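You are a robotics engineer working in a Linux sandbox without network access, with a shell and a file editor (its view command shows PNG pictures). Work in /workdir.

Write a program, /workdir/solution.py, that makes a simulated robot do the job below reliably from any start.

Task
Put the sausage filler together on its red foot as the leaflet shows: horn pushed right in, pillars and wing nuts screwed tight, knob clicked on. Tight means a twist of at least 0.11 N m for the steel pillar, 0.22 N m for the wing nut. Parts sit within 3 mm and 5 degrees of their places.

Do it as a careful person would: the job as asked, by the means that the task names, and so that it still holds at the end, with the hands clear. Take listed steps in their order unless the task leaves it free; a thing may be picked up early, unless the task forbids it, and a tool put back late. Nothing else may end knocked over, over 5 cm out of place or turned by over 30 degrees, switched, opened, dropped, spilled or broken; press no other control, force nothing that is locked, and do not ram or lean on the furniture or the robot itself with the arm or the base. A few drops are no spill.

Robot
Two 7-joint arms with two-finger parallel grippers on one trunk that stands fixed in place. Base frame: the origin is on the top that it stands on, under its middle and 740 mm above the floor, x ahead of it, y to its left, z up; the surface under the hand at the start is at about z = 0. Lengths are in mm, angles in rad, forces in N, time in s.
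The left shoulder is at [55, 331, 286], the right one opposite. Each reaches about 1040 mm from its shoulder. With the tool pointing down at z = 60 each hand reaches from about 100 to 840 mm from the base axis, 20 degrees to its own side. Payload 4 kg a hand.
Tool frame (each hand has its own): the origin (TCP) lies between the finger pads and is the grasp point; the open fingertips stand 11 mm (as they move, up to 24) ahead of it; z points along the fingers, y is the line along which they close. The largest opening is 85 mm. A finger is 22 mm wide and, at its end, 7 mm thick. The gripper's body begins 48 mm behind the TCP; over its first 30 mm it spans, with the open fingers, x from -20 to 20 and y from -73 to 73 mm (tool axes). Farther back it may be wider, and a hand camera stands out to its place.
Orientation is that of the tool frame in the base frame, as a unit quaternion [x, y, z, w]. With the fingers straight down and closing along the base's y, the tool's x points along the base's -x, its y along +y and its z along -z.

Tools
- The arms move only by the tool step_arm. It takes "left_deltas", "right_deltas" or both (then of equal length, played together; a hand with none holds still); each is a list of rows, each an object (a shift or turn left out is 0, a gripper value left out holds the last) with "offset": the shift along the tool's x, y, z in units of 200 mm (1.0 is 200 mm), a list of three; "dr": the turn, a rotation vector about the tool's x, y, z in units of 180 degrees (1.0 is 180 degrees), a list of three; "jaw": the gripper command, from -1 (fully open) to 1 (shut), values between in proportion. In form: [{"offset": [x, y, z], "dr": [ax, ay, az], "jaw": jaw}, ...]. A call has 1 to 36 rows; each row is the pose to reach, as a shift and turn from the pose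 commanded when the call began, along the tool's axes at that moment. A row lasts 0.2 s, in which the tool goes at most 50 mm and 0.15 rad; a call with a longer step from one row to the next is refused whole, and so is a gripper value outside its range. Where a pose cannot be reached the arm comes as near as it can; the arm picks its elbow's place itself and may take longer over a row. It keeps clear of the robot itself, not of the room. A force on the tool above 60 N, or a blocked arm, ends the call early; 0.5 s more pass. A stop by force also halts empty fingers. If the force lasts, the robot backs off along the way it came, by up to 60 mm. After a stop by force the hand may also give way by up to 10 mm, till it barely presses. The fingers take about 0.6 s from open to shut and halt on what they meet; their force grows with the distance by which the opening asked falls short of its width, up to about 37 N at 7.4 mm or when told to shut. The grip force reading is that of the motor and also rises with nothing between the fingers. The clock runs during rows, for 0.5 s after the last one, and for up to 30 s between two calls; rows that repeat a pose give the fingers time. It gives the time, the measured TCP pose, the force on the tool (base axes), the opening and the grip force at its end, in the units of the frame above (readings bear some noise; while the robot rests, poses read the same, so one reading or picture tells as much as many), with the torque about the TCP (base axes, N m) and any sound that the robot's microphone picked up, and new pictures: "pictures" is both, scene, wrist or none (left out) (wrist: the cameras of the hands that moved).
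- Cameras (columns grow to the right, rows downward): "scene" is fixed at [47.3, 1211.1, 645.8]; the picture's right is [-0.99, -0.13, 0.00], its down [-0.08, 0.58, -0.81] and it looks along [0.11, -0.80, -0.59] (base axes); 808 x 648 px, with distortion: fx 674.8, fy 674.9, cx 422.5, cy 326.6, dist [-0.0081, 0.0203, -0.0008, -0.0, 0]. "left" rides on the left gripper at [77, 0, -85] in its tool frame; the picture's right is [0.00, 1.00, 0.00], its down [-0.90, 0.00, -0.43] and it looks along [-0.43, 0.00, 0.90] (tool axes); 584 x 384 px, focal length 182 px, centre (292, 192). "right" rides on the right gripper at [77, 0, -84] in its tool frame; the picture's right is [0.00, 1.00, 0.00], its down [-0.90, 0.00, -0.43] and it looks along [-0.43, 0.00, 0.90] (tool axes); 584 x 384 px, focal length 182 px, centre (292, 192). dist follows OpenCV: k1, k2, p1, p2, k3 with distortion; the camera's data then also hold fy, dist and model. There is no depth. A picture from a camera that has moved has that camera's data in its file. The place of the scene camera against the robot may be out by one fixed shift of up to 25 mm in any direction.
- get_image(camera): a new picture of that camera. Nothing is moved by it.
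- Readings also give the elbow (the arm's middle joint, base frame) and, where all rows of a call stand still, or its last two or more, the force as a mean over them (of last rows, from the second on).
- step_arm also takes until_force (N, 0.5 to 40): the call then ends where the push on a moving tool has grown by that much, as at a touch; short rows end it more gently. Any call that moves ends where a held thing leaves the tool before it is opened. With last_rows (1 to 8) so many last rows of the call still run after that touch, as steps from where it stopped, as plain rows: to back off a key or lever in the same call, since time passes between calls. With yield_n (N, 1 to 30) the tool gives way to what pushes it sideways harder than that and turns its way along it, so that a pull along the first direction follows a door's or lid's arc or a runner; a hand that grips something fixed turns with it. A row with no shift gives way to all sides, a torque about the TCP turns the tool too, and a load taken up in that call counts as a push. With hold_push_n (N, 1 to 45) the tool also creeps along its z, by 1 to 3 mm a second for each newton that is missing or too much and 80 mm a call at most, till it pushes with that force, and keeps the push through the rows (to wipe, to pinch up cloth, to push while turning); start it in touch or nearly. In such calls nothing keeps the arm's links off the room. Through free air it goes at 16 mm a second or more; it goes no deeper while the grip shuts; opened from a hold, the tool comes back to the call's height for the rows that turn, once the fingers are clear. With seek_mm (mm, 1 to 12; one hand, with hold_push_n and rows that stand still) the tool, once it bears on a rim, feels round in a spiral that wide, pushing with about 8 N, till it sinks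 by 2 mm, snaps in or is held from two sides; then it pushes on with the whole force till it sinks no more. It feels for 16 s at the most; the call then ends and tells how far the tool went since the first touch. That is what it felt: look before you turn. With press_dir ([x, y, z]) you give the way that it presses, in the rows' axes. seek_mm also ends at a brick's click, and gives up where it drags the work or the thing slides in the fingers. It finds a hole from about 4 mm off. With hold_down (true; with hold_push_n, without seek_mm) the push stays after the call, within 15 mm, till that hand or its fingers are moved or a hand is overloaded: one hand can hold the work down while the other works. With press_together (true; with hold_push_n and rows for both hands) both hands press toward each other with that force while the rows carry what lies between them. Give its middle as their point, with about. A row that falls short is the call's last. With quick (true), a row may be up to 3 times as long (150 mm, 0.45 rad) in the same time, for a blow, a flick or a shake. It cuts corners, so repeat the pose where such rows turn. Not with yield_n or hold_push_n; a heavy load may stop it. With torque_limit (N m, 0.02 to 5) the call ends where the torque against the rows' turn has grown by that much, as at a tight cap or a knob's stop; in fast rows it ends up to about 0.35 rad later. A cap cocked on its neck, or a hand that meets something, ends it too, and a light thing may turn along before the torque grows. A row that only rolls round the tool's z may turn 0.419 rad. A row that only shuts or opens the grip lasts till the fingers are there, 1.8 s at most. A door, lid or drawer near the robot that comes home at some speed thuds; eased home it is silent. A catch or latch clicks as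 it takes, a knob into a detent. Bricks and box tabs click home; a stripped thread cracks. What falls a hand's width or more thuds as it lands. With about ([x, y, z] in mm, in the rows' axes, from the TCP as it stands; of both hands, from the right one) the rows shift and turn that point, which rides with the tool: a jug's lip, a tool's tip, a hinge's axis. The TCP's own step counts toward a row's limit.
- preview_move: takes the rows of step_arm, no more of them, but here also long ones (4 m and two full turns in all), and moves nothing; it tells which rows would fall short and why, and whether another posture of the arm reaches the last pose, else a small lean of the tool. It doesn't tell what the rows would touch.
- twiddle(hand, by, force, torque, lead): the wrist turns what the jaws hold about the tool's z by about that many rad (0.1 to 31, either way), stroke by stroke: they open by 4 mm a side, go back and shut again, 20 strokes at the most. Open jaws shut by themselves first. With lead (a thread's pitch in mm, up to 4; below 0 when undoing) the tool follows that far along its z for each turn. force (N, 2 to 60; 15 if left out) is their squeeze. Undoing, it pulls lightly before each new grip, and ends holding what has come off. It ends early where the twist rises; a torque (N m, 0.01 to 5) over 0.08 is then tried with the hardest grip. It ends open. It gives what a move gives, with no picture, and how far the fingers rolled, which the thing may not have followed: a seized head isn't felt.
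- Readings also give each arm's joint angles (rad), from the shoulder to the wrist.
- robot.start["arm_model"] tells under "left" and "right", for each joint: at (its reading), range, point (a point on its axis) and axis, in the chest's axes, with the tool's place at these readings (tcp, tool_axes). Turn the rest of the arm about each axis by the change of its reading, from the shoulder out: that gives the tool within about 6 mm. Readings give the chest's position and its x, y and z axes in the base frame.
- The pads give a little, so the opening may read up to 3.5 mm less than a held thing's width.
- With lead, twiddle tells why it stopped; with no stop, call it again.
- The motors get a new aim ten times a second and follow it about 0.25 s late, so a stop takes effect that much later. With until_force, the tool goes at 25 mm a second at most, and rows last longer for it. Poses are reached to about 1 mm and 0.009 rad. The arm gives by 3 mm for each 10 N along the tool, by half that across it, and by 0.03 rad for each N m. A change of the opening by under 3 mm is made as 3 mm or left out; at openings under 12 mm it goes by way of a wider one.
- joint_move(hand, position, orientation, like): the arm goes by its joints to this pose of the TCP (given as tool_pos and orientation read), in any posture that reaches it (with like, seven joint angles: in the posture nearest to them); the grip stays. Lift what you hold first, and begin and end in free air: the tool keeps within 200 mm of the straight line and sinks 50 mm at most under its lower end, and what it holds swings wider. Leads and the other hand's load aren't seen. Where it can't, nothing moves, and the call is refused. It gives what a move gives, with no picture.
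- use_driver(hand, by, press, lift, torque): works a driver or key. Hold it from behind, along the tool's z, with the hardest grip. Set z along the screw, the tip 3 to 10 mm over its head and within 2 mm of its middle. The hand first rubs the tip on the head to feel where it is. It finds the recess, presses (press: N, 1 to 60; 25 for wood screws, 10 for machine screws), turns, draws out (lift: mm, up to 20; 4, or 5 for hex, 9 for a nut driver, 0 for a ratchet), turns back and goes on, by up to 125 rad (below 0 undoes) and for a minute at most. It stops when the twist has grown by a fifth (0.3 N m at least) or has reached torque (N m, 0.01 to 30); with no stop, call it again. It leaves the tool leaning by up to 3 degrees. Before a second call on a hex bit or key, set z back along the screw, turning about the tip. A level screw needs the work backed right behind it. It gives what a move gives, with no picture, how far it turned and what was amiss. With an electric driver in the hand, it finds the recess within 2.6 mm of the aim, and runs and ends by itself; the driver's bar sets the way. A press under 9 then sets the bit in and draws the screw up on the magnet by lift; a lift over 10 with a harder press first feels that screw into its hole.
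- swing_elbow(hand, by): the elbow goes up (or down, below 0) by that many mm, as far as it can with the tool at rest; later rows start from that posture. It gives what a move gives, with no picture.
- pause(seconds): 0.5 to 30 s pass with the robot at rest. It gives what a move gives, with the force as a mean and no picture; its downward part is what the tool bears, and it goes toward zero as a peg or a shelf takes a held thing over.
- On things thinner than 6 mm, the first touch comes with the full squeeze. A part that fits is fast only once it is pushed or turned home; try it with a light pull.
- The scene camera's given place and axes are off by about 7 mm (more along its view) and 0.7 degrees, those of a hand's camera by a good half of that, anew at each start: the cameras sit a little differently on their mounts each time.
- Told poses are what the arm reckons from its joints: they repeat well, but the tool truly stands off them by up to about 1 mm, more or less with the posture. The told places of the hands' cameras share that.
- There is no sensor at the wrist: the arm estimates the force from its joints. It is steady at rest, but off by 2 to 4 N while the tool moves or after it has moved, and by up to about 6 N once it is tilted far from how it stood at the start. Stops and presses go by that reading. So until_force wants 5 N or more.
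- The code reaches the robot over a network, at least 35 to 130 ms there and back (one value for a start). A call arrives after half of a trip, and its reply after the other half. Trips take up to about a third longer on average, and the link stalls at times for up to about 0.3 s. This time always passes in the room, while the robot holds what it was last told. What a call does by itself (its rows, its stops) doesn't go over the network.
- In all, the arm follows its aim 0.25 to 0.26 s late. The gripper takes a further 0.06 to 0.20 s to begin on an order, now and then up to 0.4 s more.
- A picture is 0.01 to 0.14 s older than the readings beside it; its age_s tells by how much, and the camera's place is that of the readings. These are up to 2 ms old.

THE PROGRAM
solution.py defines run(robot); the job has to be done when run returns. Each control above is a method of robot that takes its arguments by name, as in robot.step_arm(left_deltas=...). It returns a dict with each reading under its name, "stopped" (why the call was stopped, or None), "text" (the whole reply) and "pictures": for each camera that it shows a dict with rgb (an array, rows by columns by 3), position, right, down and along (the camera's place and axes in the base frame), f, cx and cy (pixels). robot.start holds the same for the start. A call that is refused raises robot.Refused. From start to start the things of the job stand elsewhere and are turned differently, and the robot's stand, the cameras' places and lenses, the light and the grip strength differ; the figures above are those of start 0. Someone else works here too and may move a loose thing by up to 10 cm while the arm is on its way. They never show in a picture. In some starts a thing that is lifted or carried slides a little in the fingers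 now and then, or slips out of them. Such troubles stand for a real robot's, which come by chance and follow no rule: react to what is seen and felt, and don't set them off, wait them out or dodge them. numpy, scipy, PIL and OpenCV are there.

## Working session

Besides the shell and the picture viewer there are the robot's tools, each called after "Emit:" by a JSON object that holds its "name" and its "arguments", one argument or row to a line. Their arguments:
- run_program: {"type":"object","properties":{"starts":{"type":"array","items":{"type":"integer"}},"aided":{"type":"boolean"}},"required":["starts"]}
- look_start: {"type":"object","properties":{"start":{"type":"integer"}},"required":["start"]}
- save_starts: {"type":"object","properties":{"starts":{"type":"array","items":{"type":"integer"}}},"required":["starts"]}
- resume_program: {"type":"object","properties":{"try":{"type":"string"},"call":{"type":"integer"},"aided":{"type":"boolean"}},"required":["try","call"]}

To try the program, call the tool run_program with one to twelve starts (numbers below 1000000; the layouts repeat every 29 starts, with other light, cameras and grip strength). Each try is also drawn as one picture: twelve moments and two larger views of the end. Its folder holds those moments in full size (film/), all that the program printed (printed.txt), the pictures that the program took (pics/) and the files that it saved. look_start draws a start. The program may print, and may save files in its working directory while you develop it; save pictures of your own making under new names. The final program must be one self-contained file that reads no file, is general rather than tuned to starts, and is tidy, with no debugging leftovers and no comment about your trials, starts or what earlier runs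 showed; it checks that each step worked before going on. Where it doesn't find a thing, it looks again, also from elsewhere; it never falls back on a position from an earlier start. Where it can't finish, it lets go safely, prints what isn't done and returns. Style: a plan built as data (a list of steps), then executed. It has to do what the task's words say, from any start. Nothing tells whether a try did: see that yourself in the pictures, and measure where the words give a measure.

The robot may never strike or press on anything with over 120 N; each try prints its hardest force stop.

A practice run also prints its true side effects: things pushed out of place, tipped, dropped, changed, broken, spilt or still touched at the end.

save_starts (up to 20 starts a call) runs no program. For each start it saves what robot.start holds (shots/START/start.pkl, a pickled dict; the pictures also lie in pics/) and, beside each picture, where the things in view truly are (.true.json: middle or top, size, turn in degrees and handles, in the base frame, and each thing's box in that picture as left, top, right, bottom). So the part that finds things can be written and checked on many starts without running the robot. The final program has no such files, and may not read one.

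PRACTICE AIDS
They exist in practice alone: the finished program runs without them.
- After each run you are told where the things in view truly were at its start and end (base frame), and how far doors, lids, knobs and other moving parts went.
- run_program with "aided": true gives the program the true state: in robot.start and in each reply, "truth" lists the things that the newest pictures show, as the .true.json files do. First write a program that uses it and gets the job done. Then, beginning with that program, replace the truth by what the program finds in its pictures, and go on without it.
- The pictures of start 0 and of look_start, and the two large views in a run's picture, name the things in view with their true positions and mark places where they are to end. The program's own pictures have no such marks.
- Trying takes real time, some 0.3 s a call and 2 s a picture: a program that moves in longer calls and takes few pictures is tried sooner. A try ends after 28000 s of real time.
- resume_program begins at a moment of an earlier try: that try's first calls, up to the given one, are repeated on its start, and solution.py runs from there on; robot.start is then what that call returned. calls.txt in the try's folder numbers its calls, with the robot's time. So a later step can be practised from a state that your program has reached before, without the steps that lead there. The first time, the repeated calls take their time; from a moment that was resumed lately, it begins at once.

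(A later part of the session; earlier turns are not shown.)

```bash
cd /workdir; cat src/00_head.py src/10_geometry.py src/20_parts.py src/25_hand.py
```

```text
"""Put the sausage filler together on its red foot, in the order of the leaflet.

Lengths are in mm, angles in rad, forces in N; places are in the robot's base frame.
"""
from collections import Counter, namedtuple
from contextlib import suppress
from dataclasses import dataclass
from functools import cache, cached_property
from itertools import product

import cv2
import numpy as np
from scipy.spatial import ConvexHull, Delaunay, KDTree
from scipy.spatial.transform import Rotation

PI = np.pi
X, Y, Z = np.eye(3)
# ------------------------------------------------------------------ geometry

def wrap(angle, period=2 * PI):
    return (angle + period / 2) % period - period / 2


def turn(vector):
    return Rotation.from_rotvec(vector).as_matrix()


def turn_of(matrix):
    return Rotation.from_matrix(matrix).as_rotvec()


def heading(yaw):
    return np.array([np.cos(yaw), np.sin(yaw), 0.0])


def bearing(vector):
    return np.arctan2(vector[1], vector[0])


def length(vector):
    return np.linalg.norm(vector, axis=-1)


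class Pose(namedtuple("Pose", "p R")):
    """A place p and axes R (as columns)."""

    def __matmul__(self, other):
        return Pose(self.apply(other.p), self.R @ other.R)

    def apply(self, points):
        return np.asarray(points, float) @ self.R.T + self.p

    def inverse(self):
        return Pose(-self.p @ self.R, self.R.T)

    def moved(self, shift):
        return Pose(self.p + shift, self.R)

    def at_height(self, z):
        return self.moved((z - self.p[2]) * Z)

    def nudged(self, change, about=(0, 0, 0)):
        """Shifted by change[:3], and turned by change[3:] about a point of its own."""
        R = turn(change[3:]) @ self.R
        return Pose(self.apply(about) + change[:3] - R @ about, R)

    @property
    def yaw(self):
        return np.arctan2(-self.R[0, 1], self.R[1, 1])


def spun(pose, count):
    """The pose in so many positions round its own z."""
    return [pose @ upright(0, 0, 0, 2 * PI * k / count) for k in range(count)]


def upright(x, y, z=0.0, yaw=0.0):
    return Pose(np.array([x, y, z], float), turn(yaw * Z))


def pointing_down(yaw, tilt=0.0):
    """Tool axes whose camera faces along yaw; a tilt swings the fingers to the camera's side."""
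    return turn(yaw * Z) @ np.diag([-1.0, 1.0, -1.0]) @ turn(tilt * Y)


class Solid:
    """A convex piece between two polygons, with sample points along its edges."""

    def __init__(self, lower, upper, outlined=True, opaque=True):
        self.corners = np.vstack([lower, upper])
        self.planes = np.unique(ConvexHull(self.corners).equations.round(5), axis=0)
        self.outlined, self.opaque = outlined, opaque

    def edges(self, spacing):
        """Rows of point, direction and the normals of the two faces that meet there."""
        lower, upper = np.split(self.corners, 2)
        pairs = [(lower, np.roll(lower, 1, 0)), (upper, np.roll(upper, 1, 0)), (lower, upper)]
        for starts, ends in pairs if self.opaque else pairs[1:2]:
            for a, b in zip(starts, ends):
                touching = np.abs(self.planes @ np.append((a + b) / 2, 1)) < 0.01
                faces = self.planes[touching, :3]
                other = faces[np.argmin(faces @ faces[0])]
                normals = (faces[0], other) if self.opaque else (self.top, self.top)
                count = max(1, round(length(b - a) / spacing))
                for t in (np.arange(count) + 0.5) / count:
                    yield np.r_[a + t * (b - a), (b - a) / length(b - a), *normals]

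    @property
    def top(self):
        lower, upper = np.split(self.corners, 2)
        axis = upper.mean(0) - lower.mean(0)
        return axis / length(axis)

    def hides(self, points, eye):
        """Which of the points lie behind or inside this piece, as seen from the eye."""
        depth = points @ self.planes[:, :3].T + self.planes[:, 3] + 0.4
        slope = (eye - points) @ self.planes[:, :3].T
        share = -depth / np.where(np.abs(slope) < 1e-9, 1e-9, slope)
        enters = np.where(slope < 0, share, 0).max(1)
        leaves = np.where(slope >= 0, share, 1).min(1)
        return enters < leaves


def rod(radius, start, end, end_radius=None, sides=32, at=(0, 0), along=Z, **options):
    """A cylinder, cone or prism; along=X lays it down, and at is then (y, z)."""
    angles = 2 * PI * np.arange(sides) / sides
    ring = np.c_[np.cos(angles), np.sin(angles)]
    order = [0, 1, 2] if along is Z else [2, 0, 1]
    ends = [(radius, start), (end_radius or radius, end)]
    return Solid(*[np.c_[r * ring + at, np.full(sides, h)][:, order] for r, h in ends], **options)


def hole(radius, height, **options):
    return rod(radius, height - 1, height, opaque=False, **options)


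def box(xs, ys, zs, **options):
    outline = [(xs[0], ys[0]), (xs[1], ys[0]), (xs[1], ys[1]), (xs[0], ys[1])]
    return Solid(*[np.array([(x, y, z) for x, y in outline], float) for z in zs], **options)


class Shape:
    """A thing made of convex pieces."""

    def __init__(self, *solids, spacing=2.5):
        self.solids, self.spacing = solids, spacing

    @cached_property
    def edges(self):
        return np.array([row for solid in self.solids if solid.outlined
                         for row in solid.edges(self.spacing)])

    @cached_property
    def corners(self):
        return np.vstack([solid.corners for solid in self.solids])

    @cached_property
    def middle(self):
        return (self.corners.min(0) + self.corners.max(0)) / 2

    def holds(self, point, margin):
        return any((solid.planes @ np.append(point, 1)).max() < margin for solid in self.solids)

    def hides(self, points, eye):
        return np.any([solid.hides(points, eye) for solid in self.solids if solid.opaque], axis=0)

    def outline(self, eye):
        """Points and directions of the edges that show from the eye, in the shape's own axes."""
        points, directions, first, second = np.split(self.edges, 4, axis=1)
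        facing = [((eye - points) * normal).sum(1) > 0 for normal in (first, second)]
        cosine = (first * second).sum(1)
        sharp = (cosine < 0.8) | (cosine > 0.9999)
        shows = (facing[0] ^ facing[1]) | (sharp & facing[0])
        shows[shows] = ~self.hides(points[shows], eye)
        return points[shows], directions[shows]


def paint(image, pixels, value):
    """Fill the convex hull of the pixels."""
    cv2.fillConvexPoly(image, cv2.convexHull(pixels.round().astype(np.int32)), np.atleast_1d(value).astype(float).tolist())


def grow(image, radius):
    size = 2 * round(radius) + 1
    return cv2.dilate(image, cv2.getStructuringElement(cv2.MORPH_ELLIPSE, (size, size)))
# ------------------------------------------------------------------ the kit

STUD_SPAN = 62.0
SOCKET_FACE, SOCKET_HEIGHT = -62.0, 34.0
BOSS_TOP, STUD_TOP, SHOULDER, SPIGOT_TOP = 30.0, 37.5, 55.0, 75.0
BLOCK_TOP, PIN_SPAN = 16.0, 30.0


def wing(side):
    outline = [(7.3, 1.8), (18.8, 8.4), (18.8, 20.5), (12.5, 20.5), (7.3, 10)]
    return Solid(*[np.array([(side * x, y, z) for x, z in outline]) for y in (-1.8, 1.8)])


FOOT = Shape(
    box((-46, 46), (-87.7, 87.7), (0, 9.5)),
    rod(34, 9.5, SHOULDER, outlined=False),
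    rod(25.9, SHOULDER, SPIGOT_TOP - 2),
    hole(9, SPIGOT_TOP),
    rod(15, SOCKET_FACE, -30, at=(0, SOCKET_HEIGHT), along=X),
    *[rod(12, 9.5, BOSS_TOP, at=(0, y), outlined=False) for y in (-STUD_SPAN, STUD_SPAN)],
    *[rod(3.8, BOSS_TOP, STUD_TOP, at=(0, y), sides=16) for y in (-STUD_SPAN, STUD_SPAN)],
    *[rod(6, 9.5, 14, at=(x, y), sides=6) for x in (-33, 33) for y in (-75, 75)])
HORN = Shape(rod(5.7, -51, 1.5, 8.2, at=(0, 12.5), along=X),
             rod(14.6, 1.5, 27, sides=6, at=(0, 12.5), along=X),
             rod(9.1, 27, 51, at=(0, 12.5), along=X))
PILLAR = Shape(rod(9.7, 0, 10), rod(7.6, 10, 93), rod(9.9, 93, 123.3, sides=6),
               rod(3.8, 123.3, 144.4, sides=16))
BLOCK = Shape(box((-60, 60), (-30, 30), (0, BLOCK_TOP)))
RING = Shape(rod(30, 0, 8), hole(26.3, 8))
BARREL = Shape(rod(29, 0, 90), hole(26, 90))
PISTON = Shape(rod(25.6, 0, 14), rod(6, 14, 132, sides=16))
CROSSBAR = Shape(box((-78, 78), (-14, 14), (0, 14)), hole(6.6, 14),
                 *[hole(4.5, 14, at=(x, 0), sides=16) for x in (-STUD_SPAN, STUD_SPAN)])
NUT = Shape(rod(9.1, 0, 10), hole(4.2, 10, sides=16), wing(1), wing(-1), spacing=1.5)
BUFFER = Shape(rod(13, 0, 14), hole(7.4, 14))
KNOB = Shape(rod(13, 0, 19), rod(21, 19, 30), rod(21, 30, 33, 18))

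ROUND = 24

# A way to lie: the turn from upright, the height at which the outline shows best, what it stands on.
Rest = namedtuple("Rest", "tilt level floor", defaults=[0.0])


class Pinch(namedtuple("Pinch", "point bite width squeeze yaw fits", defaults=[0.0, 0.0, True])):
    """A way to grip: the point between the pads, how far the fingertips pass it, the width there, the opening
    asked for, the turn from closing along y, and whether it is for fitting the part or only for righting it."""

    @property
    def opening(self):
        return round(self.width + 12)


@dataclass(frozen=True, eq=False)
class Kind:
    """A kind of thing. Its tint is how it stands out from the table: lighter, redder, yellower."""

    name: str
    shape: Shape
    tint: tuple
    symmetry: int
    rests: tuple
    pinches: tuple = ()

    def resting(self, rest):
        """Its pose when it lies that way with its middle over the origin."""
        R = turn(rest.tilt)
        lowest = (self.shape.corners @ R[2]).min()
        return Pose(np.r_[-(R @ self.shape.middle)[:2], rest.floor - lowest], R)

    def is_round(self, pose):
        return self.symmetry == ROUND and abs(pose.R[2, 2]) > 0.99

    def alike(self, pose):
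        """The poses that cannot be told from this one and leave the same side down."""
        return spun(pose, self.symmetry if abs(pose.R[2, 2]) > 0.99 else 1)


RED, ORANGE, BRASS, WOOD = (0, 0.94, -0.29), (0.2, 0.3, 0.35), (0.1, -0.12, 0.48), (0.3, -0.14, 0)
WHITE, STEEL, DARK = (0.65, -0.5, -0.6), (0.3, -0.4, -0.5), (-0.6, -0.15, -0.3)
UP, OVER = 0 * Y, PI / 2 * Y

KINDS = {kind.name: kind for kind in [
    Kind("foot", FOOT, RED, 1, (Rest(UP, 16),)),
    Kind("block", BLOCK, WOOD, 2, (Rest(UP, 16),)),
    Kind("horn", HORN, WHITE, 1, (Rest(UP, 12),), (Pinch((13, 0, 12.5), 10, 28.9),)),
    Kind("pillar", PILLAR, STEEL, 6, (Rest(UP, 120), Rest(UP, 136, BLOCK_TOP), Rest(OVER, 10)),
         (Pinch((0, 0, 108), 24, 17.5), Pinch((0, 0, 76), 10, 15.2, fits=False))),
    Kind("ring", RING, ORANGE, ROUND, (Rest(UP, 6),), (Pinch((0, 28.2, 4), 0.5, 5.3),)),
    Kind("barrel", BARREL, STEEL, ROUND, (Rest(UP, 88), Rest(OVER, 30)),
         (Pinch((0, 0, 72), 8, 57.3),)),
    Kind("piston", PISTON, WHITE, ROUND, (Rest(UP, 12), Rest(1.735 * Y, 20)),
         (Pinch((0, 0, 116), 20, 12), Pinch((0, 0, 50), 10, 12, fits=False))),
    Kind("crossbar", CROSSBAR, RED, 2, (Rest(UP, 12),), (Pinch((0, 0, 7), 5, 28.1),)),
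    Kind("nut", NUT, BRASS, 2, (Rest(UP, 12), Rest(PI / 2 * X, 10), Rest(2.18 * X, 10)),
         (Pinch((0, 0, 15), 4, 3.9), Pinch((0, 0, 6), 4, 18.2, fits=False),
          Pinch((0, 0, 14), 6, 37.6, yaw=PI / 2, fits=False))),
    Kind("buffer", BUFFER, DARK, ROUND, (Rest(UP, 12), Rest(OVER, 13)),
         (Pinch((0, 0, 7), 5, 24.8, squeeze=24),)),
    Kind("knob", KNOB, WOOD, ROUND, (Rest(UP, 28), Rest(PI * Y, 14), Rest(1.17 * Y, 20)),
         (Pinch((0, 0, 24.5), 7.5, 42.1),))]}


@dataclass(eq=False)
class Part:
    """A thing on the table, where it was last seen."""

    kind: Kind
    pose: Pose = None
    lost: bool = True
    fitted: bool = False

    @property
    def middle(self):
        return self.pose.apply(self.kind.shape.middle)

    @property
    def thing(self):
        return self.kind.shape, self.pose

    def holds(self, point):
        return self.kind.shape.holds(self.pose.inverse().apply(point), 6)

    def distance(self, point):
        return length((self.middle - point)[:2])
# ------------------------------------------------------------------ the hand

def fingertip(opening):
    """How far the fingertips stand ahead of the TCP."""
    return np.sqrt(57 ** 2 - (opening / 2 - 6.3) ** 2) - 33


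def hand_boxes(opening):
    """The hand as boxes (x range, y range, z range) in the tool's axes."""
    half, tip = opening / 2, fingertip(opening)
    finger = [((-11, 11), (half, half + 11), (tip - 38, tip)),
              ((-15, 15), (half - 2, half + 26), (tip - 60, tip - 40)),
              ((-19, 19), (0, 62 + half / 4), (-104, -62)),
              ((-19, 19), (half / 2, half + 31), (-62, tip - 58))]
    mirrored = [(xs, (-ys[1], -ys[0]), zs) for xs, ys, zs in finger]
    return finger + mirrored + [((-20, 20), (-30, 30), (-62, -48)),
                                ((-53, -30), (-15, 15), (-121, -85)),
                                ((-40, 40), (-40, 40), (-260, -100)),
                                ((60, 100), (-15, 15), (-125, -83)),
                                ((30, 82), (-47, 47), (-172, -143)),
                                ((-60, 60), (-60, 60), (-360, -260))]


@cache
def hand_points(opening):
    """Points all over those faces of the hand that can come to lie underneath."""
    points = []
    for ranges in hand_boxes(opening):
        xs, ys, zs = [np.linspace(low, high, int((high - low) / 8) + 2) for low, high in ranges]
        points += [*product(xs, ys, zs[-1:]), *product(xs[[0, -1]], ys, zs)]
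    return np.array(points)


def touches_hand(points, opening):
    """Whether any of these points, in the tool's axes, comes within 3 mm of the hand behind its pads."""
    return any(np.all((points > low - 3) & (points < high + 3), axis=1).any()
               for low, high in np.transpose(hand_boxes(opening), (0, 2, 1)) if high[2] < 0)
```

```bash
cd /workdir; cat src/30_vision.py src/35_search.py
```

```text
# ------------------------------------------------------------------ pictures

LENS_SPREAD = np.array([3, 3, 3, 0.006, 0.006, 0.006])
ON_TABLE = np.array([20, 20, 0, 0, 0, 0.5])

Fit = namedtuple("Fit", "pose support")


class Lens:
    """Where a hand's camera sits: its told mount, and the error of that mount."""

    def __init__(self):
        self.error = np.zeros(6)
        self.sightings = []
        self.mount = self.offset = None

    def note(self, tool, camera):
        """Learn the mount, and the steady offset between told camera places and told tool places."""
        self.sightings.append((tool, camera))
        terms = np.vstack([np.c_[tool.R, np.eye(3)] for tool, _ in self.sightings] + [0.2 * np.eye(6)[3:]])
        gaps = np.concatenate([camera.p - tool.p for tool, camera in self.sightings] + [np.zeros(3)])
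        place, self.offset = np.split(np.linalg.lstsq(terms, gaps, rcond=None)[0], 2)
        axes = Rotation.from_matrix([tool.R.T @ camera.R for tool, camera in self.sightings])
        self.mount = Pose(place, axes.mean().as_matrix())


class View:
    """One picture of a hand's camera."""

    def __init__(self, picture, lens, tool, opening):
        axes = np.c_[picture["right"], picture["down"], picture["along"]]
        self.told = Pose(np.array(picture["position"], float), Rotation.from_matrix(axes).as_matrix())
        self.focal = picture["f"]
        self.centre = np.array([picture["cx"], picture["cy"]]) - 0.5
        self.image = cv2.GaussianBlur(picture["rgb"].astype(np.float32), (0, 0), 0.6)
        self.lens, self.opening = lens, opening
        lens.note(tool, self.told)

    @property
    def tool(self):
        return self.told.moved(-self.lens.offset) @ self.lens.mount.inverse()

    def camera(self, change=0):
        error = self.lens.error + change
        return self.told.moved(-self.lens.offset) @ Pose(error[:3], turn(error[3:]))

    def project(self, points, change=0):
        local = self.camera(change).inverse().apply(points)
        return self.centre + self.focal * local[..., :2] / np.maximum(local[..., 2:], 1)

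    def sample(self, image, pixels, how=cv2.INTER_LINEAR):
        """The image's values at rows or grids of pixels; 0 outside it."""
        grid = np.atleast_3d(pixels.T).T.astype(np.float32)
        values = cv2.remap(image, grid, None, how)
        return values if pixels.ndim == 3 else values[0]

    @cached_property
    def fingers(self):
        return Shape(*[box(*np.add(ranges, (-1.2, 1.2))) for ranges in hand_boxes(self.opening)[:9]])

    @cached_property
    def clear(self):
        """1 where the picture shows the room, 0 on the hand and along the border."""
        mask = np.pad(np.ones(np.subtract(self.image.shape[:2], 2), np.float32), 1)
        for solid in self.fingers.solids:
            paint(mask, self.project(self.tool.apply(np.maximum(solid.corners, (-99, -99, -92)))), 0)
        return mask

    @cached_property
    def tints(self):
        """Lightness, redness and yellowness as logarithms, so that the light only adds to them."""
        return np.log(self.image + 8) @ np.float32([[1 / 6, 1 / 6, 1 / 6], [1, -1, 0], [0, 1, -1]]).T

    def from_level(self, z):
        """The homography from the level plane at this height into the picture."""
        camera = self.camera()
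        return np.c_[self.focal * X, self.focal * Y, [*self.centre, 1]] @ camera.R.T @ np.c_[X, Y, z * Z - camera.p]

    def shows(self, points):
        """Which points lie in the picture, and not behind the fingers."""
        pixels = self.project(points)
        inside = np.all((pixels > 3) & (pixels < np.array(self.image.shape[1::-1]) - 4), axis=1)
        to_tool = self.tool.inverse()
        return inside & ~self.fingers.hides(to_tool.apply(points), to_tool.apply(self.camera().p))

    def outline(self, shape, pose, screens=()):
        """The shape's edge points that show here, with their pixels and normals in the picture."""
        eye = self.camera().p
        points, directions = shape.outline(pose.inverse().apply(eye))
        shown = self.shows(pose.apply(points))
        for screen, where in screens:
            shown &= ~screen.hides((where.inverse() @ pose).apply(points), where.inverse().apply(eye))
        points, directions = points[shown], directions[shown]
        pixels = self.project(pose.apply(points))
        along = self.project(pose.apply(points + 0.1 * directions)) - pixels
        return points, pixels, along[:, ::-1] * (1, -1) / (length(along)[:, None] + 1e-9)

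    def edges_near(self, pixels, normals, reach):
        """For each pixel, how far along its normal the best edge lies, and how clear it is (0 to 1)."""
        if not len(pixels):
            return np.zeros(0), np.zeros(0)
        steps = np.arange(-reach - 1, reach + 1.01, 0.5)
        profile = self.sample(self.image, pixels[:, None] + steps[:, None] * normals[:, None], cv2.INTER_CUBIC)
        slope = length(profile[:, 2:] - profile[:, :-2])
        before, here, after, steps = slope[:, :-2], slope[:, 1:-1], slope[:, 2:], steps[2:-2]
        merit = here * (here >= before) * (here >= after) * np.exp(-0.5 * (steps / reach) ** 2)
        best = np.arange(len(pixels)), merit.argmax(1)
        bend = np.minimum(before[best] - 2 * here[best] + after[best], -1e-6)
        offsets = steps[best[1]] + np.clip(0.25 * (before[best] - after[best]) / bend, -0.5, 0.5)
        contrast = (merit[best] > 0) * here[best] / (profile.mean((1, 2)) + 20)
        return offsets, contrast ** 2 / (contrast ** 2 + 0.15 ** 2)


def support(shape, pose, views, screens=()):
    """The share of the shape's outline that lies on edges in the pictures."""
    found = [view.edges_near(*view.outline(shape, pose, screens)[1:], 2) for view in views]
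    offsets, clearness = np.hstack(found)
    return (clearness * np.exp(-0.5 * (offsets / 0.7) ** 2)).sum() / (len(offsets) + 10)


def fit(shape, pose, views, spread, reaches=(6, 4, 2.5, 1.5, 1.5), axes=np.eye(3), about=(0, 0, 0),
        screens=(), lens=None):
    """Lay the shape's outline on the edges in the pictures.

    spread tells how far the pose may be off, along and about the given axes. With a lens, that
    camera's place on the hand is corrected too. Screens are (shape, pose) of things in the way.
    """
    spread = np.r_[spread, LENS_SPREAD * (lens is not None)]
    free = np.flatnonzero(spread)
    drift = np.r_[np.zeros(6), lens.error if lens else np.zeros(6)]

    def changed(change):
        return pose.nudged(np.r_[axes @ change[:3], axes @ change[3:6]], np.asarray(about, float))

    def misses(change):
        where = changed(change)
        return np.concatenate([((view.project(where.apply(points), change[6:]) - aims) * normals).sum(1)
                               for view, points, aims, normals, _ in matches])

    for reach in reaches:
        matches = []
        for view in views:
            points, pixels, normals = view.outline(shape, pose, screens)
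            offsets, clearness = view.edges_near(pixels, normals, reach)
            matches.append((view, points, pixels + offsets[:, None] * normals, normals, clearness))
        clearness = np.concatenate([match[-1] for match in matches])
        miss = misses(np.zeros(12))
        slopes = np.array([(misses(1e-3 * spread * unit) - miss) / 1e-3 for unit in np.eye(12)[free]]).T
        step = np.zeros(len(free))
        for scale in reach * np.array([1, 0.5, 0.3, 0.3]):
            weighted = slopes.T * clearness / (1 + ((miss + slopes @ step) / scale) ** 2)
            step = -np.linalg.solve(weighted @ slopes + np.eye(len(free)),
                                    weighted @ miss + drift[free] / spread[free])
        change = np.zeros(12)
        change[free] = step * spread[free]
        pose, drift = changed(change), drift + change
        if lens:
            lens.error = drift[6:]
    return Fit(pose, support(shape, pose, views, screens))
# ------------------------------------------------------------------ finding things

PIXEL, RIM = 2.0, 80.0
TALLEST = 290.0
SHADE = np.array([-0.75, 0.3, 0.1])

Sighting = namedtuple("Sighting", "rating kind pose")


def lay_on_table(kind, pose, views, reaches, screens=()):
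    """Fit a thing that lies on the table, in the pictures that were taken nearest to it."""
    nearest = sorted(views, key=lambda view: length(view.camera().apply(100 * Z) - pose.p))[:5]
    spread = ON_TABLE * (1, 1, 1, 1, 1, not kind.is_round(pose))
    return fit(kind.shape, pose, nearest, spread, reaches, about=kind.shape.middle, screens=screens)


def sketch(kind, pose):
    """The thing's tints as seen from straight above, with shade round it and in its deep holes."""
    half = int(length(pose.apply(kind.shape.corners)[:, :2]).max() / PIXEL) + 11
    image = np.zeros((4 * (2 * half + 1), 4 * (2 * half + 1), 3), np.float32)
    pieces = [(solid, 4 * (pose.apply(solid.corners)[:, :2] / PIXEL + half) + 1.5) for solid in kind.shape.solids]
    for _, pixels in pieces:
        paint(image, pixels, 0.7 * SHADE)
    image = cv2.GaussianBlur(image, (0, 0), 12)
    for solid, pixels in pieces:
        deep = np.ptp(solid.corners[:, 0]) < 3 * solid.corners[:, 2].max()
        paint(image, pixels, kind.tint if solid.opaque else deep * np.maximum(kind.tint + SHADE, -0.6))
    image = cv2.resize(image, None, fx=0.25, fy=0.25, interpolation=cv2.INTER_AREA)
    return np.dstack([cv2.GaussianBlur(image[..., 0], (0, 0), 0.7), cv2.GaussianBlur(image[..., 1:], (0, 0), 1.5)])


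class Overview:
    """The table within a reach (along x and y) of a point as seen from above, merged from several pictures."""

    def __init__(self, views, centre, reach):
        self.views = views
        self.xs, self.ys = np.meshgrid(*[c + np.arange(-r - RIM, r + RIM, PIXEL) for c, r in zip(centre, reach)])
        self.picture = cache(self.picture)

    def picture(self, level):
        """The tints, sharp at this height."""
        xs, ys = self.xs, self.ys
        to_table = np.c_[PIXEL * X, PIXEL * Y, [xs[0, 0], ys[0, 0], 1]]
        total, weights = 0, 1e-6
        for view in self.views:
            x, y, z = view.camera().p
            tints, clear = [cv2.warpPerspective(image, view.from_level(level) @ to_table, xs.shape[::-1],
                                                flags=cv2.INTER_LINEAR | cv2.WARP_INVERSE_MAP)
                            for image in (view.tints, view.clear)]
            steepness = 1 / (1 + np.float32(((xs - x) ** 2 + (ys - y) ** 2) / (z - level) ** 2))
            weight = (clear * steepness ** 6)[..., None]
            total, weights = total + weight * tints, weights + weight
        return total / weights

    def likeness(self, stencil, level):
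        """For each pixel, how well the tints round it agree with the stencil."""
        picture = self.picture(level)
        window = grow(np.float32(length(stencil) > 0.3 * length(stencil).max()), 7)
        window /= window.sum()
        stencil = stencil - np.tensordot(window, stencil)
        strength = np.sqrt((window * length(stencil) ** 2).sum())
        variance = cv2.filter2D((picture ** 2).sum(2), -1, window) - (cv2.filter2D(picture, -1, window) ** 2).sum(2)
        agreement = sum(cv2.filter2D(picture[..., k], -1, window * stencil[..., k] / strength) for k in range(3))
        return agreement / np.sqrt(np.maximum(variance, 0) + (0.4 * strength) ** 2)

    def sightings(self, kind, rests, count=10):
        """The likeliest places of such a thing, rated by its colours and its edges."""
        rim = round(RIM / PIXEL)
        within = np.pad(np.ones(np.subtract(self.xs.shape, 2 * rim), bool), rim)
        for rest in rests:
            lying = kind.resting(rest)
            period = 2 * PI / (kind.symmetry if abs(lying.R[2, 2]) > 0.99 else 1)
            step = period if kind.is_round(lying) else min(0.3, 9 / length(lying.apply(kind.shape.corners)[:, :2]).max())
            poses = [upright(0, 0, 0, yaw) @ lying for yaw in np.arange(0, period, step)]
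            scores = np.array([self.likeness(sketch(kind, pose), rest.level) for pose in poses])
            best = scores.max(0)
            peaks = zip(*np.nonzero((best == grow(best, 3)) & (best > 0.1) & within))
            for peak in sorted(peaks, key=lambda peak: -best[peak])[:count]:
                pose = poses[scores[:, *peak].argmax()].moved([self.xs[peak], self.ys[peak], 0])
                laid = lay_on_table(kind, pose, self.views, (3, 2, 1.5))
                yield Sighting(best[peak] * laid.support, kind, laid.pose)


def relief(view, neighbours):
    """Points of the room that this picture and its neighbours agree on."""
    def detail(of):
        fine = (of.tints - cv2.GaussianBlur(of.tints, (0, 0), 2.5)) * np.float32([2, 0.7, 0.7])
        return fine * (1 - grow(1 - of.clear, 4))[..., None]

    def mean(image):
        return cv2.blur(cv2.transform(image, np.ones((1, 3), np.float32)), (7, 7))[::2, ::2]

    left, width, height = 60, 464, 288
    from_crop = np.c_[X, Y, [left, 0, 1]]
    own, others = detail(view)[:height, left:left + width], [detail(other) for other in neighbours]
    eye, energy = view.camera().p, mean(own ** 2) + 0.002
    parallax = view.focal * max(length(other.camera().p - eye) for other in neighbours)
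    levels = eye[2] - parallax / np.arange(parallax / (eye[2] + 25), parallax / max(eye[2] - TALLEST, 110))
    scores = []
    for z in levels:
        to_level = np.linalg.inv(view.from_level(z)) @ from_crop
        warped = [cv2.warpPerspective(image, other.from_level(z) @ to_level, (width, height),
                                      flags=cv2.INTER_LINEAR | cv2.WARP_INVERSE_MAP)
                  for image, other in zip(others, neighbours)]
        scores.append(np.min([2 * mean(own * image) / (energy + mean(image ** 2)) for image in warped], axis=0))
    scores, numbers = np.array(scores), np.arange(len(levels))
    best, level = scores.max(0), scores.argmax(0)
    rival = np.where(np.abs(numbers[:, None, None] - level) > 3, scores, 0).max(0)
    rows, columns = np.nonzero((best > 0.7) & (rival < best - 0.2) & (level > 0) & (level < numbers[-1]))
    below, at, above = [scores[level[rows, columns] + k, rows, columns] for k in (-1, 0, 1)]
    z = np.interp(level[rows, columns] + 0.5 * (below - above) / (below - 2 * at + above - 1e-9), numbers, levels)
    rays = np.c_[(2 * np.c_[columns + left / 2, rows] - view.centre) / view.focal, np.ones(len(z))] @ view.camera().R.T
    return eye + rays * ((z - eye[2]) / rays[:, 2])[:, None]
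```

```bash
cd /workdir; cat src/40_arm.py src/50_room.py src/55_bench.py
```

```text
# ------------------------------------------------------------------ the arms

ROW_SHIFT, ROW_TURN, ROW_ROLL, ROWS_PER_CALL = 45.0, 0.135, 0.4, 36
WIDEST = 85.0
UPPER_ARM, FOREARM, WRIST_BEHIND = 421.0, 314.5, 310.0
JOINTS_LOW = np.array([-2.2, -2.0, -1, 0.3, -2.5, 0.2, -2.9])
JOINTS_HIGH = np.array([1.2, 2.0, 1, 2.46, 2.5, 1.97, 2.9])
HIGH, OPEN_TABLE = 320.0, 230.0


class Trouble(Exception):
    """A move or a check that did not work out."""


def line(start, end, shift=ROW_SHIFT, angle=ROW_TURN, about=(0, 0, 0)):
    """Poses along the straight way from start to end."""
    change = np.r_[end.apply(about) - start.apply(about), turn_of(end.R @ start.R.T)]
    count = int(1 + max(length(change[:3]) / shift, length(change[3:]) / angle))
    return [start.nudged(change * (k + 1) / count, np.asarray(about, float)) for k in range(count)]


def in_the_open(pose):
    """The pose, moved forward till it is clear of the robot's mast and bases."""
    return pose.moved(max(0, OPEN_TABLE - pose.p[0]) * X)


class Rig:
    """The robot with its newest readings."""

    def __init__(self, robot):
        self.robot, self.readings, self.snaps = robot, robot.start, 0
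        self.arms = [Arm(self, side) for side in ("left", "right")]

    def call(self, control, **arguments):
        try:
            reply = getattr(self.robot, control)(**arguments)
        except self.robot.Refused as refusal:
            raise Trouble(f"{control} was refused: {refusal}") from refusal
        if "left_tool_pos" in reply:
            self.readings = reply
        self.snaps += "snap" in reply["text"].partition("heard:")[2]
        if "left the tool" in reply["text"]:
            raise Trouble("the part slipped out of the fingers")
        return reply


class Arm:
    def __init__(self, rig, side):
        self.rig, self.side, self.lens = rig, side, Lens()
        self.shoulder = np.r_[rig.readings["arm_model"][side]["point"][0][:2], 0] + rig.readings["chest position"]
        self.outward = np.sign(self.shoulder[1])

    def reading(self, name):
        return np.array(self.rig.readings[f"{self.side}_{name}"], float)

    @property
    def pose(self):
        return Pose(self.reading("tool_pos"), Rotation.from_quat(self.reading("orientation")).as_matrix())

    @property
    def opening(self):
        return float(self.reading("width"))

    @property
    def roll(self):
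        """The last joint's angle, counted about the base's z; 0 with the camera on the far side."""
        return -self.outward * self.reading("joint angles")[6]

    def wrist(self, pose):
        """From the shoulder to the wrist."""
        return pose.p - WRIST_BEHIND * pose.R[:, 2] - self.shoulder

    def joints(self, pose):
        """The joint angles at this pose with the elbow on top; the right arm's mirror the left arm's."""
        wrist = self.wrist(pose)
        elbow = np.arccos(np.clip((wrist @ wrist - UPPER_ARM ** 2 - FOREARM ** 2) / (2 * UPPER_ARM * FOREARM), -1, 1))
        lean = np.arctan2(length(wrist[:2]), wrist[2]) - bearing(UPPER_ARM * X + FOREARM * heading(elbow))
        rest = (turn(bearing(wrist) * Z) @ turn((lean + elbow) * Y)).T @ pose.R
        left = [-bearing(wrist), lean, 0, elbow, -bearing(rest[:, 2]), np.arccos(min(rest[2, 2], 1)), -bearing(rest[2])]
        return left * self.outward ** np.arange(1, 8)

    def roll_at(self, pose):
        return -self.outward * self.joints(pose)[6]

    def slack(self, pose):
        """How far the joints stay from their limits between this pose and high above it."""
        joints = np.array([self.joints(pose), self.joints(pose.at_height(HIGH - 40))])
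        return min((joints - JOINTS_LOW).min(), (JOINTS_HIGH - joints).min())

    def perch(self, point):
        """A high and easy pose from which the hand looks down on the point."""
        way = in_the_open(upright(*point)).p - self.shoulder
        azimuth = self.outward * np.clip(self.outward * bearing(way), -1.1, 1.4)
        place = self.shoulder + np.clip(length(way[:2]), 270, 570) * heading(azimuth)
        return Pose(place, pointing_down(azimuth + PI)).at_height(HIGH)

    def arc(self, start, end):
        """Poses round the shoulder from start to end; the tool turns the way that its last joint allows."""
        swing = bearing(self.wrist(end)) - bearing(self.wrist(start))
        spin = wrap(end.yaw - start.yaw)
        spin += 2 * PI * round((self.roll_at(end) - self.roll + swing - spin) / (2 * PI))
        lean = turn_of(start.R.T @ turn(-spin * Z) @ end.R)
        ends = np.array([(length(d[:2]), bearing(d), d[2]) for d in (start.p - self.shoulder, end.p - self.shoulder)])
        way = length((ends[1] - ends[0]) * (1, ends[:, 0].max(), 1))
        count = int(1 + max(way / ROW_SHIFT, (abs(spin) + length(lean)) / ROW_TURN))
        shares = (np.arange(count) + 1) / count
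        return [Pose(self.shoulder + radius * heading(angle) + height * Z, turn(t * spin * Z) @ start.R @ turn(t * lean))
                for t, (radius, angle, height) in zip(shares, ends[0] + shares[:, None] * (ends[1] - ends[0]))]

    def rows(self, poses, opening=None):
        jaw = {} if opening is None else {"jaw": float(np.clip(1 - 2 * opening / WIDEST, -1, 1))}
        steps = [self.pose.inverse() @ pose for pose in poses]
        return {f"{self.side}_deltas": [
            {"offset": (step.p / 200).tolist(), "dr": (turn_of(step.R) / PI).tolist(), **jaw} for step in steps]}

    def preview(self, poses):
        every = len(poses) // (ROWS_PER_CALL - 1) + 1
        if "fall short" in self.rig.call("preview_move", **self.rows(poses[every - 1:-1:every] + poses[-1:]))["text"]:
            raise Trouble(f"the {self.side} arm cannot go that way")

    def play(self, poses, opening=None, **options):
        """Follow the poses; tells whether something ended the move early."""
        for first in range(0, len(poses), ROWS_PER_CALL):
            if self.rig.call("step_arm", **self.rows(poses[first:first + ROWS_PER_CALL], opening), **options)["stopped"]:
                return True
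        return False

    def travel(self, poses, opening=None, **options):
        """Follow the poses to their end."""
        if self.play(poses, opening, **options) or length(self.pose.p - poses[-1].p) > 8:
            raise Trouble(f"the {self.side} hand was held up at {self.pose.p.round()}")

    def move(self, goal, opening=None, **options):
        self.travel(line(self.pose, goal), opening, **options)

    def feel(self, goal, force, pace=2.0):
        """Go slowly towards the goal, and tell whether a touch came first."""
        return self.play(line(self.pose, goal, pace), until_force=force)

    def swing(self, goal):
        """Go by the joints, which also brings the elbow back on top."""
        reply = self.rig.call("joint_move", hand=self.side, position=goal.p.tolist(), like=self.joints(goal).tolist(),
                              orientation=Rotation.from_matrix(goal.R).as_quat().tolist())
        if reply["stopped"]:
            raise Trouble(f"the {self.side} arm was held up: {reply['stopped']}")

    def spin(self, angle, **options):
        """Roll the tool, anticlockwise from above."""
        count = int(1 + abs(angle) / ROW_ROLL)
        return self.play([self.pose @ upright(0, 0, 0, -angle * (k + 1) / count) for k in range(count)], **options)

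    def grip(self, opening):
        self.play([self.pose], opening)

    def look(self):
        picture = self.rig.call("get_image", camera=self.side)["pictures"][self.side]
        return View(picture, self.lens, self.pose, self.opening)
# ------------------------------------------------------------------ the room

CELL = 2.0
MAP_CORNER, MAP_SIZE = np.array([-300.0, -1300.0]), (650, 1300)
BARE = -100.0


class Room:
    """How high things stand over the table, cell by cell."""

    def __init__(self, heights=None):
        self.heights = np.full(MAP_SIZE, BARE, np.float32) if heights is None else heights
        self.grown = cache(lambda margin: grow(self.heights, margin / CELL))

    @staticmethod
    def cells(points):
        return tuple(np.clip(((points[..., :2] - MAP_CORNER) / CELL + 0.5).astype(int), 0, np.subtract(MAP_SIZE, 1)).T)

    def with_points(self, clouds):
        """With those points that stand clearly above the table and that another cloud bears out."""
        clouds, heights = [cloud[cloud[:, 2] > 14] for cloud in clouds], self.heights.copy()
        everything = KDTree(np.vstack(clouds))
        for cloud in clouds:
            near_all, near_own = [tree.query_ball_point(cloud, 8, return_length=True) for tree in (everything, KDTree(cloud))]
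            sure = cloud[(near_all >= 8) & (near_all - near_own >= 3)]
            np.maximum.at(heights, self.cells(sure), sure[:, 2])
        return Room(grow(heights, 1))

    def with_things(self, things):
        pieces = [pose.apply(solid.corners) for shape, pose in things for solid in shape.solids]
        layer = Room().heights
        for corners in sorted(pieces, key=lambda corners: corners[:, 2].max()):
            paint(layer, (corners[:, 1::-1] - MAP_CORNER[::-1]) / CELL, corners[:, 2].max())
        return Room(np.maximum(self.heights, layer))

    def without(self, things, margin):
        """Without what was seen of these things."""
        theirs = Room().with_things(things).grown(margin)
        return Room(np.where(self.heights < theirs + 40, np.float32(BARE), self.heights))

    def overlap(self, points, margin):
        """How far the points would have to rise to pass over all that stands within the margin."""
        return (self.grown(margin)[self.cells(points)] - points[:, 2]).max()
SEEN, LIKELY = 0.22, 0.1


class Bench:
    """What is known of the table: the kit's things, and the room that everything else takes up."""

    def __init__(self, names, posts):
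        self.parts = [Part(KINDS[name]) for name in ("foot", "block", *names)]
        self.foot, self.block = self.parts[:2]
        self.posts = [(Shape(rod(radius, 0, 400)), upright(*place[:2])) for place, radius in posts]
        self.others = Room()
        self.kit_area = None

    def known(self, *but):
        return [part for part in self.parts if not part.lost and part not in but]

    def loose(self, *but):
        return [part for part in self.known(*but) if part.kind.pinches and not part.fitted]

    def screens(self, part):
        """The things that may hide some of this part."""
        return [other.thing for other in self.known(part) if other.distance(part.middle) < 160]

    def room(self, *but, extra=()):
        return self.others.with_things([part.thing for part in self.known(*but)] + list(extra))

    def chart(self, clouds):
        """Take note of all that is no part of the kit, and of the area over which the kit is spread."""
        self.others = Room().with_points(clouds).without([part.thing for part in self.known()], 20).without(self.posts, 45)
        self.kit_area = Delaunay(np.vstack([part.pose.apply(part.kind.shape.corners)[:, :2] for part in self.known()]))

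    def confirm(self, part, views):
        """Bring the part's place up to date; it counts as lost if the pictures do not show it there."""
        seen = lay_on_table(part.kind, part.pose, views, (6, 4, 2.5, 1.5, 1.5), self.screens(part))
        part.lost = seen.support < SEEN
        part.pose = part.pose if part.lost else seen.pose

    def search(self, overview, parts, fallen):
        """Give each lost part the best sighting of its kind that no other thing accounts for."""
        kinds = {part.kind: None for part in parts if part.lost}
        sightings = [sighting for kind in kinds for sighting in
                     overview.sightings(kind, [rest for rest in kind.rests if fallen or not rest.tilt.any()])]
        for rating, kind, pose in sorted(sightings, key=lambda sighting: -sighting.rating):
            found = Part(kind, pose)
            seeker = next((part for part in parts if part.lost and part.kind is kind), None)
            if seeker and rating > LIKELY and not any(
                    other.holds(found.middle) or found.holds(other.middle) for other in self.known()):
                seeker.pose, seeker.lost = pose, False

    def free_spots(self, room, count=6):
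        """Roomy places amid the kit, well apart from each other."""
        space = CELL * cv2.distanceTransform(np.uint8(room.heights == BARE), cv2.DIST_L2, 5)
        places = np.array([*product(np.arange(OPEN_TABLE - 30, 500, 10), self.foot.pose.p[1] + np.arange(-400, 400, 10))])
        places = places[self.kit_area.find_simplex(places) >= 0]
        spots = []
        for place in places[np.argsort(-space[Room.cells(places)])]:
            if len(spots) < count and all(length(place - spot[:2]) > 90 for spot in spots):
                spots.append(np.r_[place, 0])
        return spots
```

```bash
cd /workdir; cat src/60_moves.py
```

```text
# ------------------------------------------------------------------ choosing moves

STEEPEST = 1.06
CROWDING = {20: 0.0, 12: 0.3, 6: 1.0, 2: 3.0}
EXTRA_MOVE = 4.0
CATCH_TURN = 3.0

Grip = namedtuple("Grip", "pinch tilt tool")
Move = namedtuple("Move", "part arm grip start end fits")


def is_feasible(tool):
    return -tool.R[2, 2] > np.cos(STEEPEST) and abs(tool.R[2, 1]) < 0.1


@cache
def grips(kind):
    """The tool's poses on such a part, in the part's axes, drawn back where the fingers would meet the table."""
    found = []
    for pinch, flip, tilt in product(kind.pinches, (0, PI), np.radians([*range(-180, 180, 15), -22.5, -7.5, 7.5, 22.5])):
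        axes = pointing_down(pinch.yaw + flip, tilt)
        tool = Pose(pinch.point + (pinch.bite - fingertip(pinch.width)) * axes[:, 2], axes)
        tips = np.outer((-11, 11), X) + fingertip(pinch.width) * Z
        lying = [pose for pose in (kind.resting(rest) @ tool for rest in kind.rests) if is_feasible(pose)]
        if lying:
            tool = tool @ upright(0, 0, min(0, *[(2 - pose.apply(tips)[:, 2].min()) / pose.R[2, 2] for pose in lying]))
            if not touches_hand(tool.inverse().apply(kind.shape.edges[:, :3]), pinch.opening):
                found.append(Grip(pinch, abs(tilt), tool))
    return found


def reach_points(pinch):
    """The hand on its way to a grip: still open, and as far down as the closing fingers will come."""
    return hand_points(pinch.opening) + (fingertip(pinch.width) - fingertip(pinch.opening)) * Z


class Planner:
    """Weighs arms and grips for taking a part to its seat, if need be by way of a free spot."""

    def __init__(self, bench, arms, assembly):
        self.bench, self.arms, self.assembly = bench, arms, assembly
        self.setbacks = Counter()

    def effort(self, arm, grip, pose, room, step=None):
        """What it costs to have the hand on the part at this pose, which is on the table or at a step's seat."""
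        tool, threaded = pose @ grip.tool, step and step.threaded
        if not is_feasible(tool) or step and not grip.pinch.fits or threaded and grip.tilt:
            return np.inf
        slack = min(arm.slack(tool), arm.roll_at(tool) - CATCH_TURN + 2.4 if threaded else 1)
        if slack < 0:
            return np.inf
        points = tool.apply(reach_points(grip.pinch))
        if step:
            out = self.bench.foot.pose.R @ step.out
            slack = min(slack, arm.slack(tool.moved(step.entry * out)))
            points = np.vstack([points + step.proud * out, points + step.entry * out])
        if slack < 0 or points[:, 2].min() < 1:
            return np.inf
        crowding = next((cost for margin, cost in CROWDING.items() if room.overlap(points, margin) < 0), np.inf)
        unbalanced = grip.pinch.fits and pose.R[2, 2] < 0.99
        return crowding + unbalanced + (12 if step else 4) * np.arccos(min(-tool.R[2, 2], 1)) ** 2 + 6 * max(0, 0.25 - slack)

    def options(self, kind, poses, room, step=None):
        """For each arm and grip, the least effort over the poses, and which pose has it."""
        room = room.with_things(self.bench.posts)
        efforts = np.array([[self.effort(arm, grip, pose, room, step) for pose in poses]
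                            for arm, grip in product(self.arms, grips(kind))])
        return efforts.min(1), [poses[k] for k in efforts.argmin(1)]

    def set_downs(self, part, rests):
        """Poses on free spots, out of the way of the filler to come."""
        room = self.bench.room(extra=self.assembly + self.bench.posts)
        for spot, rest in product(self.bench.free_spots(room), [rest for rest in rests if not rest.floor]):
            lying = part.kind.resting(rest)
            for yaw in np.arange(0, 2 * PI - 0.01, 2 * PI / 12)[:12 // min(len(part.kind.alike(lying)), 12)]:
                pose = upright(*spot, yaw) @ lying
                if room.overlap(pose.apply(part.kind.shape.edges[:, :3]) * (1, 1, 0), 12) < 0:
                    yield pose

    def spot_for(self, arm, cargo):
        """Where to put down a part that is in the fingers."""
        room = self.bench.room(cargo.part, extra=self.bench.posts)
        grip = cargo.grip._replace(tool=cargo.held.inverse())
        poses = [pose for spot in self.set_downs(cargo.part, cargo.part.kind.rests) for pose in cargo.part.kind.alike(spot)]
        efforts = [self.effort(arm, grip, pose, room) + length(pose.p - arm.pose.p) / 200 - 3 * pose.R[2, 2] for pose in poses]
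        if min(efforts, default=np.inf) == np.inf:
            raise Trouble(f"there is no room to put the {cargo.part.kind.name} down")
        return poses[np.argmin(efforts)]

    def first_move(self, part, step, ignored=()):
        """The effort and the first move of the best way to the step's seat, or without a step to a free spot."""
        kind, room = part.kind, self.bench.room(part, *ignored)
        choices = list(product(self.arms, grips(kind)))
        taking, starts = self.options(kind, kind.alike(part.pose), room)
        taking = taking + [self.setbacks[part, arm, id(grip)] for arm, grip in choices]
        if step:
            seats = spun(self.bench.foot.pose @ step.seat, ROUND if step.threaded else kind.symmetry)
            last, ends = self.options(kind, seats, room, step)
            entering = self.bench.foot.pose @ step.seat.moved(step.entry * step.out)
            if room.overlap(entering.apply(kind.shape.edges[:, :3]), 4) > -2:
                last = last + np.inf
        else:
            last, ends = np.array([0 if grip.pinch.fits and not grip.tilt else np.inf for _, grip in choices]), None
        stops = [(last, ends, 0.0)] if step else []
        if not step or (taking + last).min() > EXTRA_MOVE:
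            rests = kind.rests if part.pose.R[2, 2] < -0.3 else kind.rests[:1]
            spots = [self.options(kind, kind.alike(pose), room) for pose in self.set_downs(part, rests)]
            onward = [EXTRA_MOVE + (efforts + last).min() for efforts, _ in spots]
            stops += [(efforts, poses, min(direct, *[EXTRA_MOVE + (efforts + other).min() + rest
                                                     for (other, _), rest in zip(spots, onward)]))
                      for (efforts, poses), direct in zip(spots, onward)]
        ways = [((taking + efforts).min() + rest, (taking + efforts).argmin(), poses) for efforts, poses, rest in stops]
        effort, k, poses = min(ways, key=lambda way: way[0], default=(np.inf, 0, starts))
        return effort, Move(part, *choices[k], starts[k], poses[k], poses is ends)

    def unblocked_move(self, parts, step):
        """The best first move of one of these parts, or else a move of a loose part that is in its way."""
        effort, move = min((self.first_move(part, step) for part in parts), key=lambda way: way[0])
        if effort < np.inf:
            return move
        part = move.part
        near = sorted(self.bench.loose(part), key=lambda other: min(other.distance(part.middle),
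                                                                   other.distance(self.bench.foot.middle) + 40))[:5]
        blocker = next((other for count, other in enumerate(near, 1)
                        if self.first_move(part, step, near[:count])[0] < np.inf), None)
        effort, move = self.first_move(blocker, None) if blocker else (np.inf, None)
        if effort == np.inf:
            raise Trouble(f"there is no room to move the {part.kind.name}")
        return move

    def next_move(self, step):
        """What to move next for this step; parts that it would shut in are shifted first."""
        candidates = [part for part in self.bench.loose() if part.kind.name == step.kind]
        seated = (candidates[0].kind.shape, self.bench.foot.pose @ step.seat)
        before = self.bench.room(*self.bench.loose())
        after = before.with_things([seated])
        for part in self.bench.loose(*candidates[:len(candidates) == 1]):
            if part.distance(seated[1].p) < 200:
                now, later = [self.options(part.kind, part.kind.alike(part.pose), room)[0].min() for room in (before, after)]
                if later > now + 2:
                    return self.unblocked_move([part], None)
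        return self.unblocked_move(candidates, step)
```

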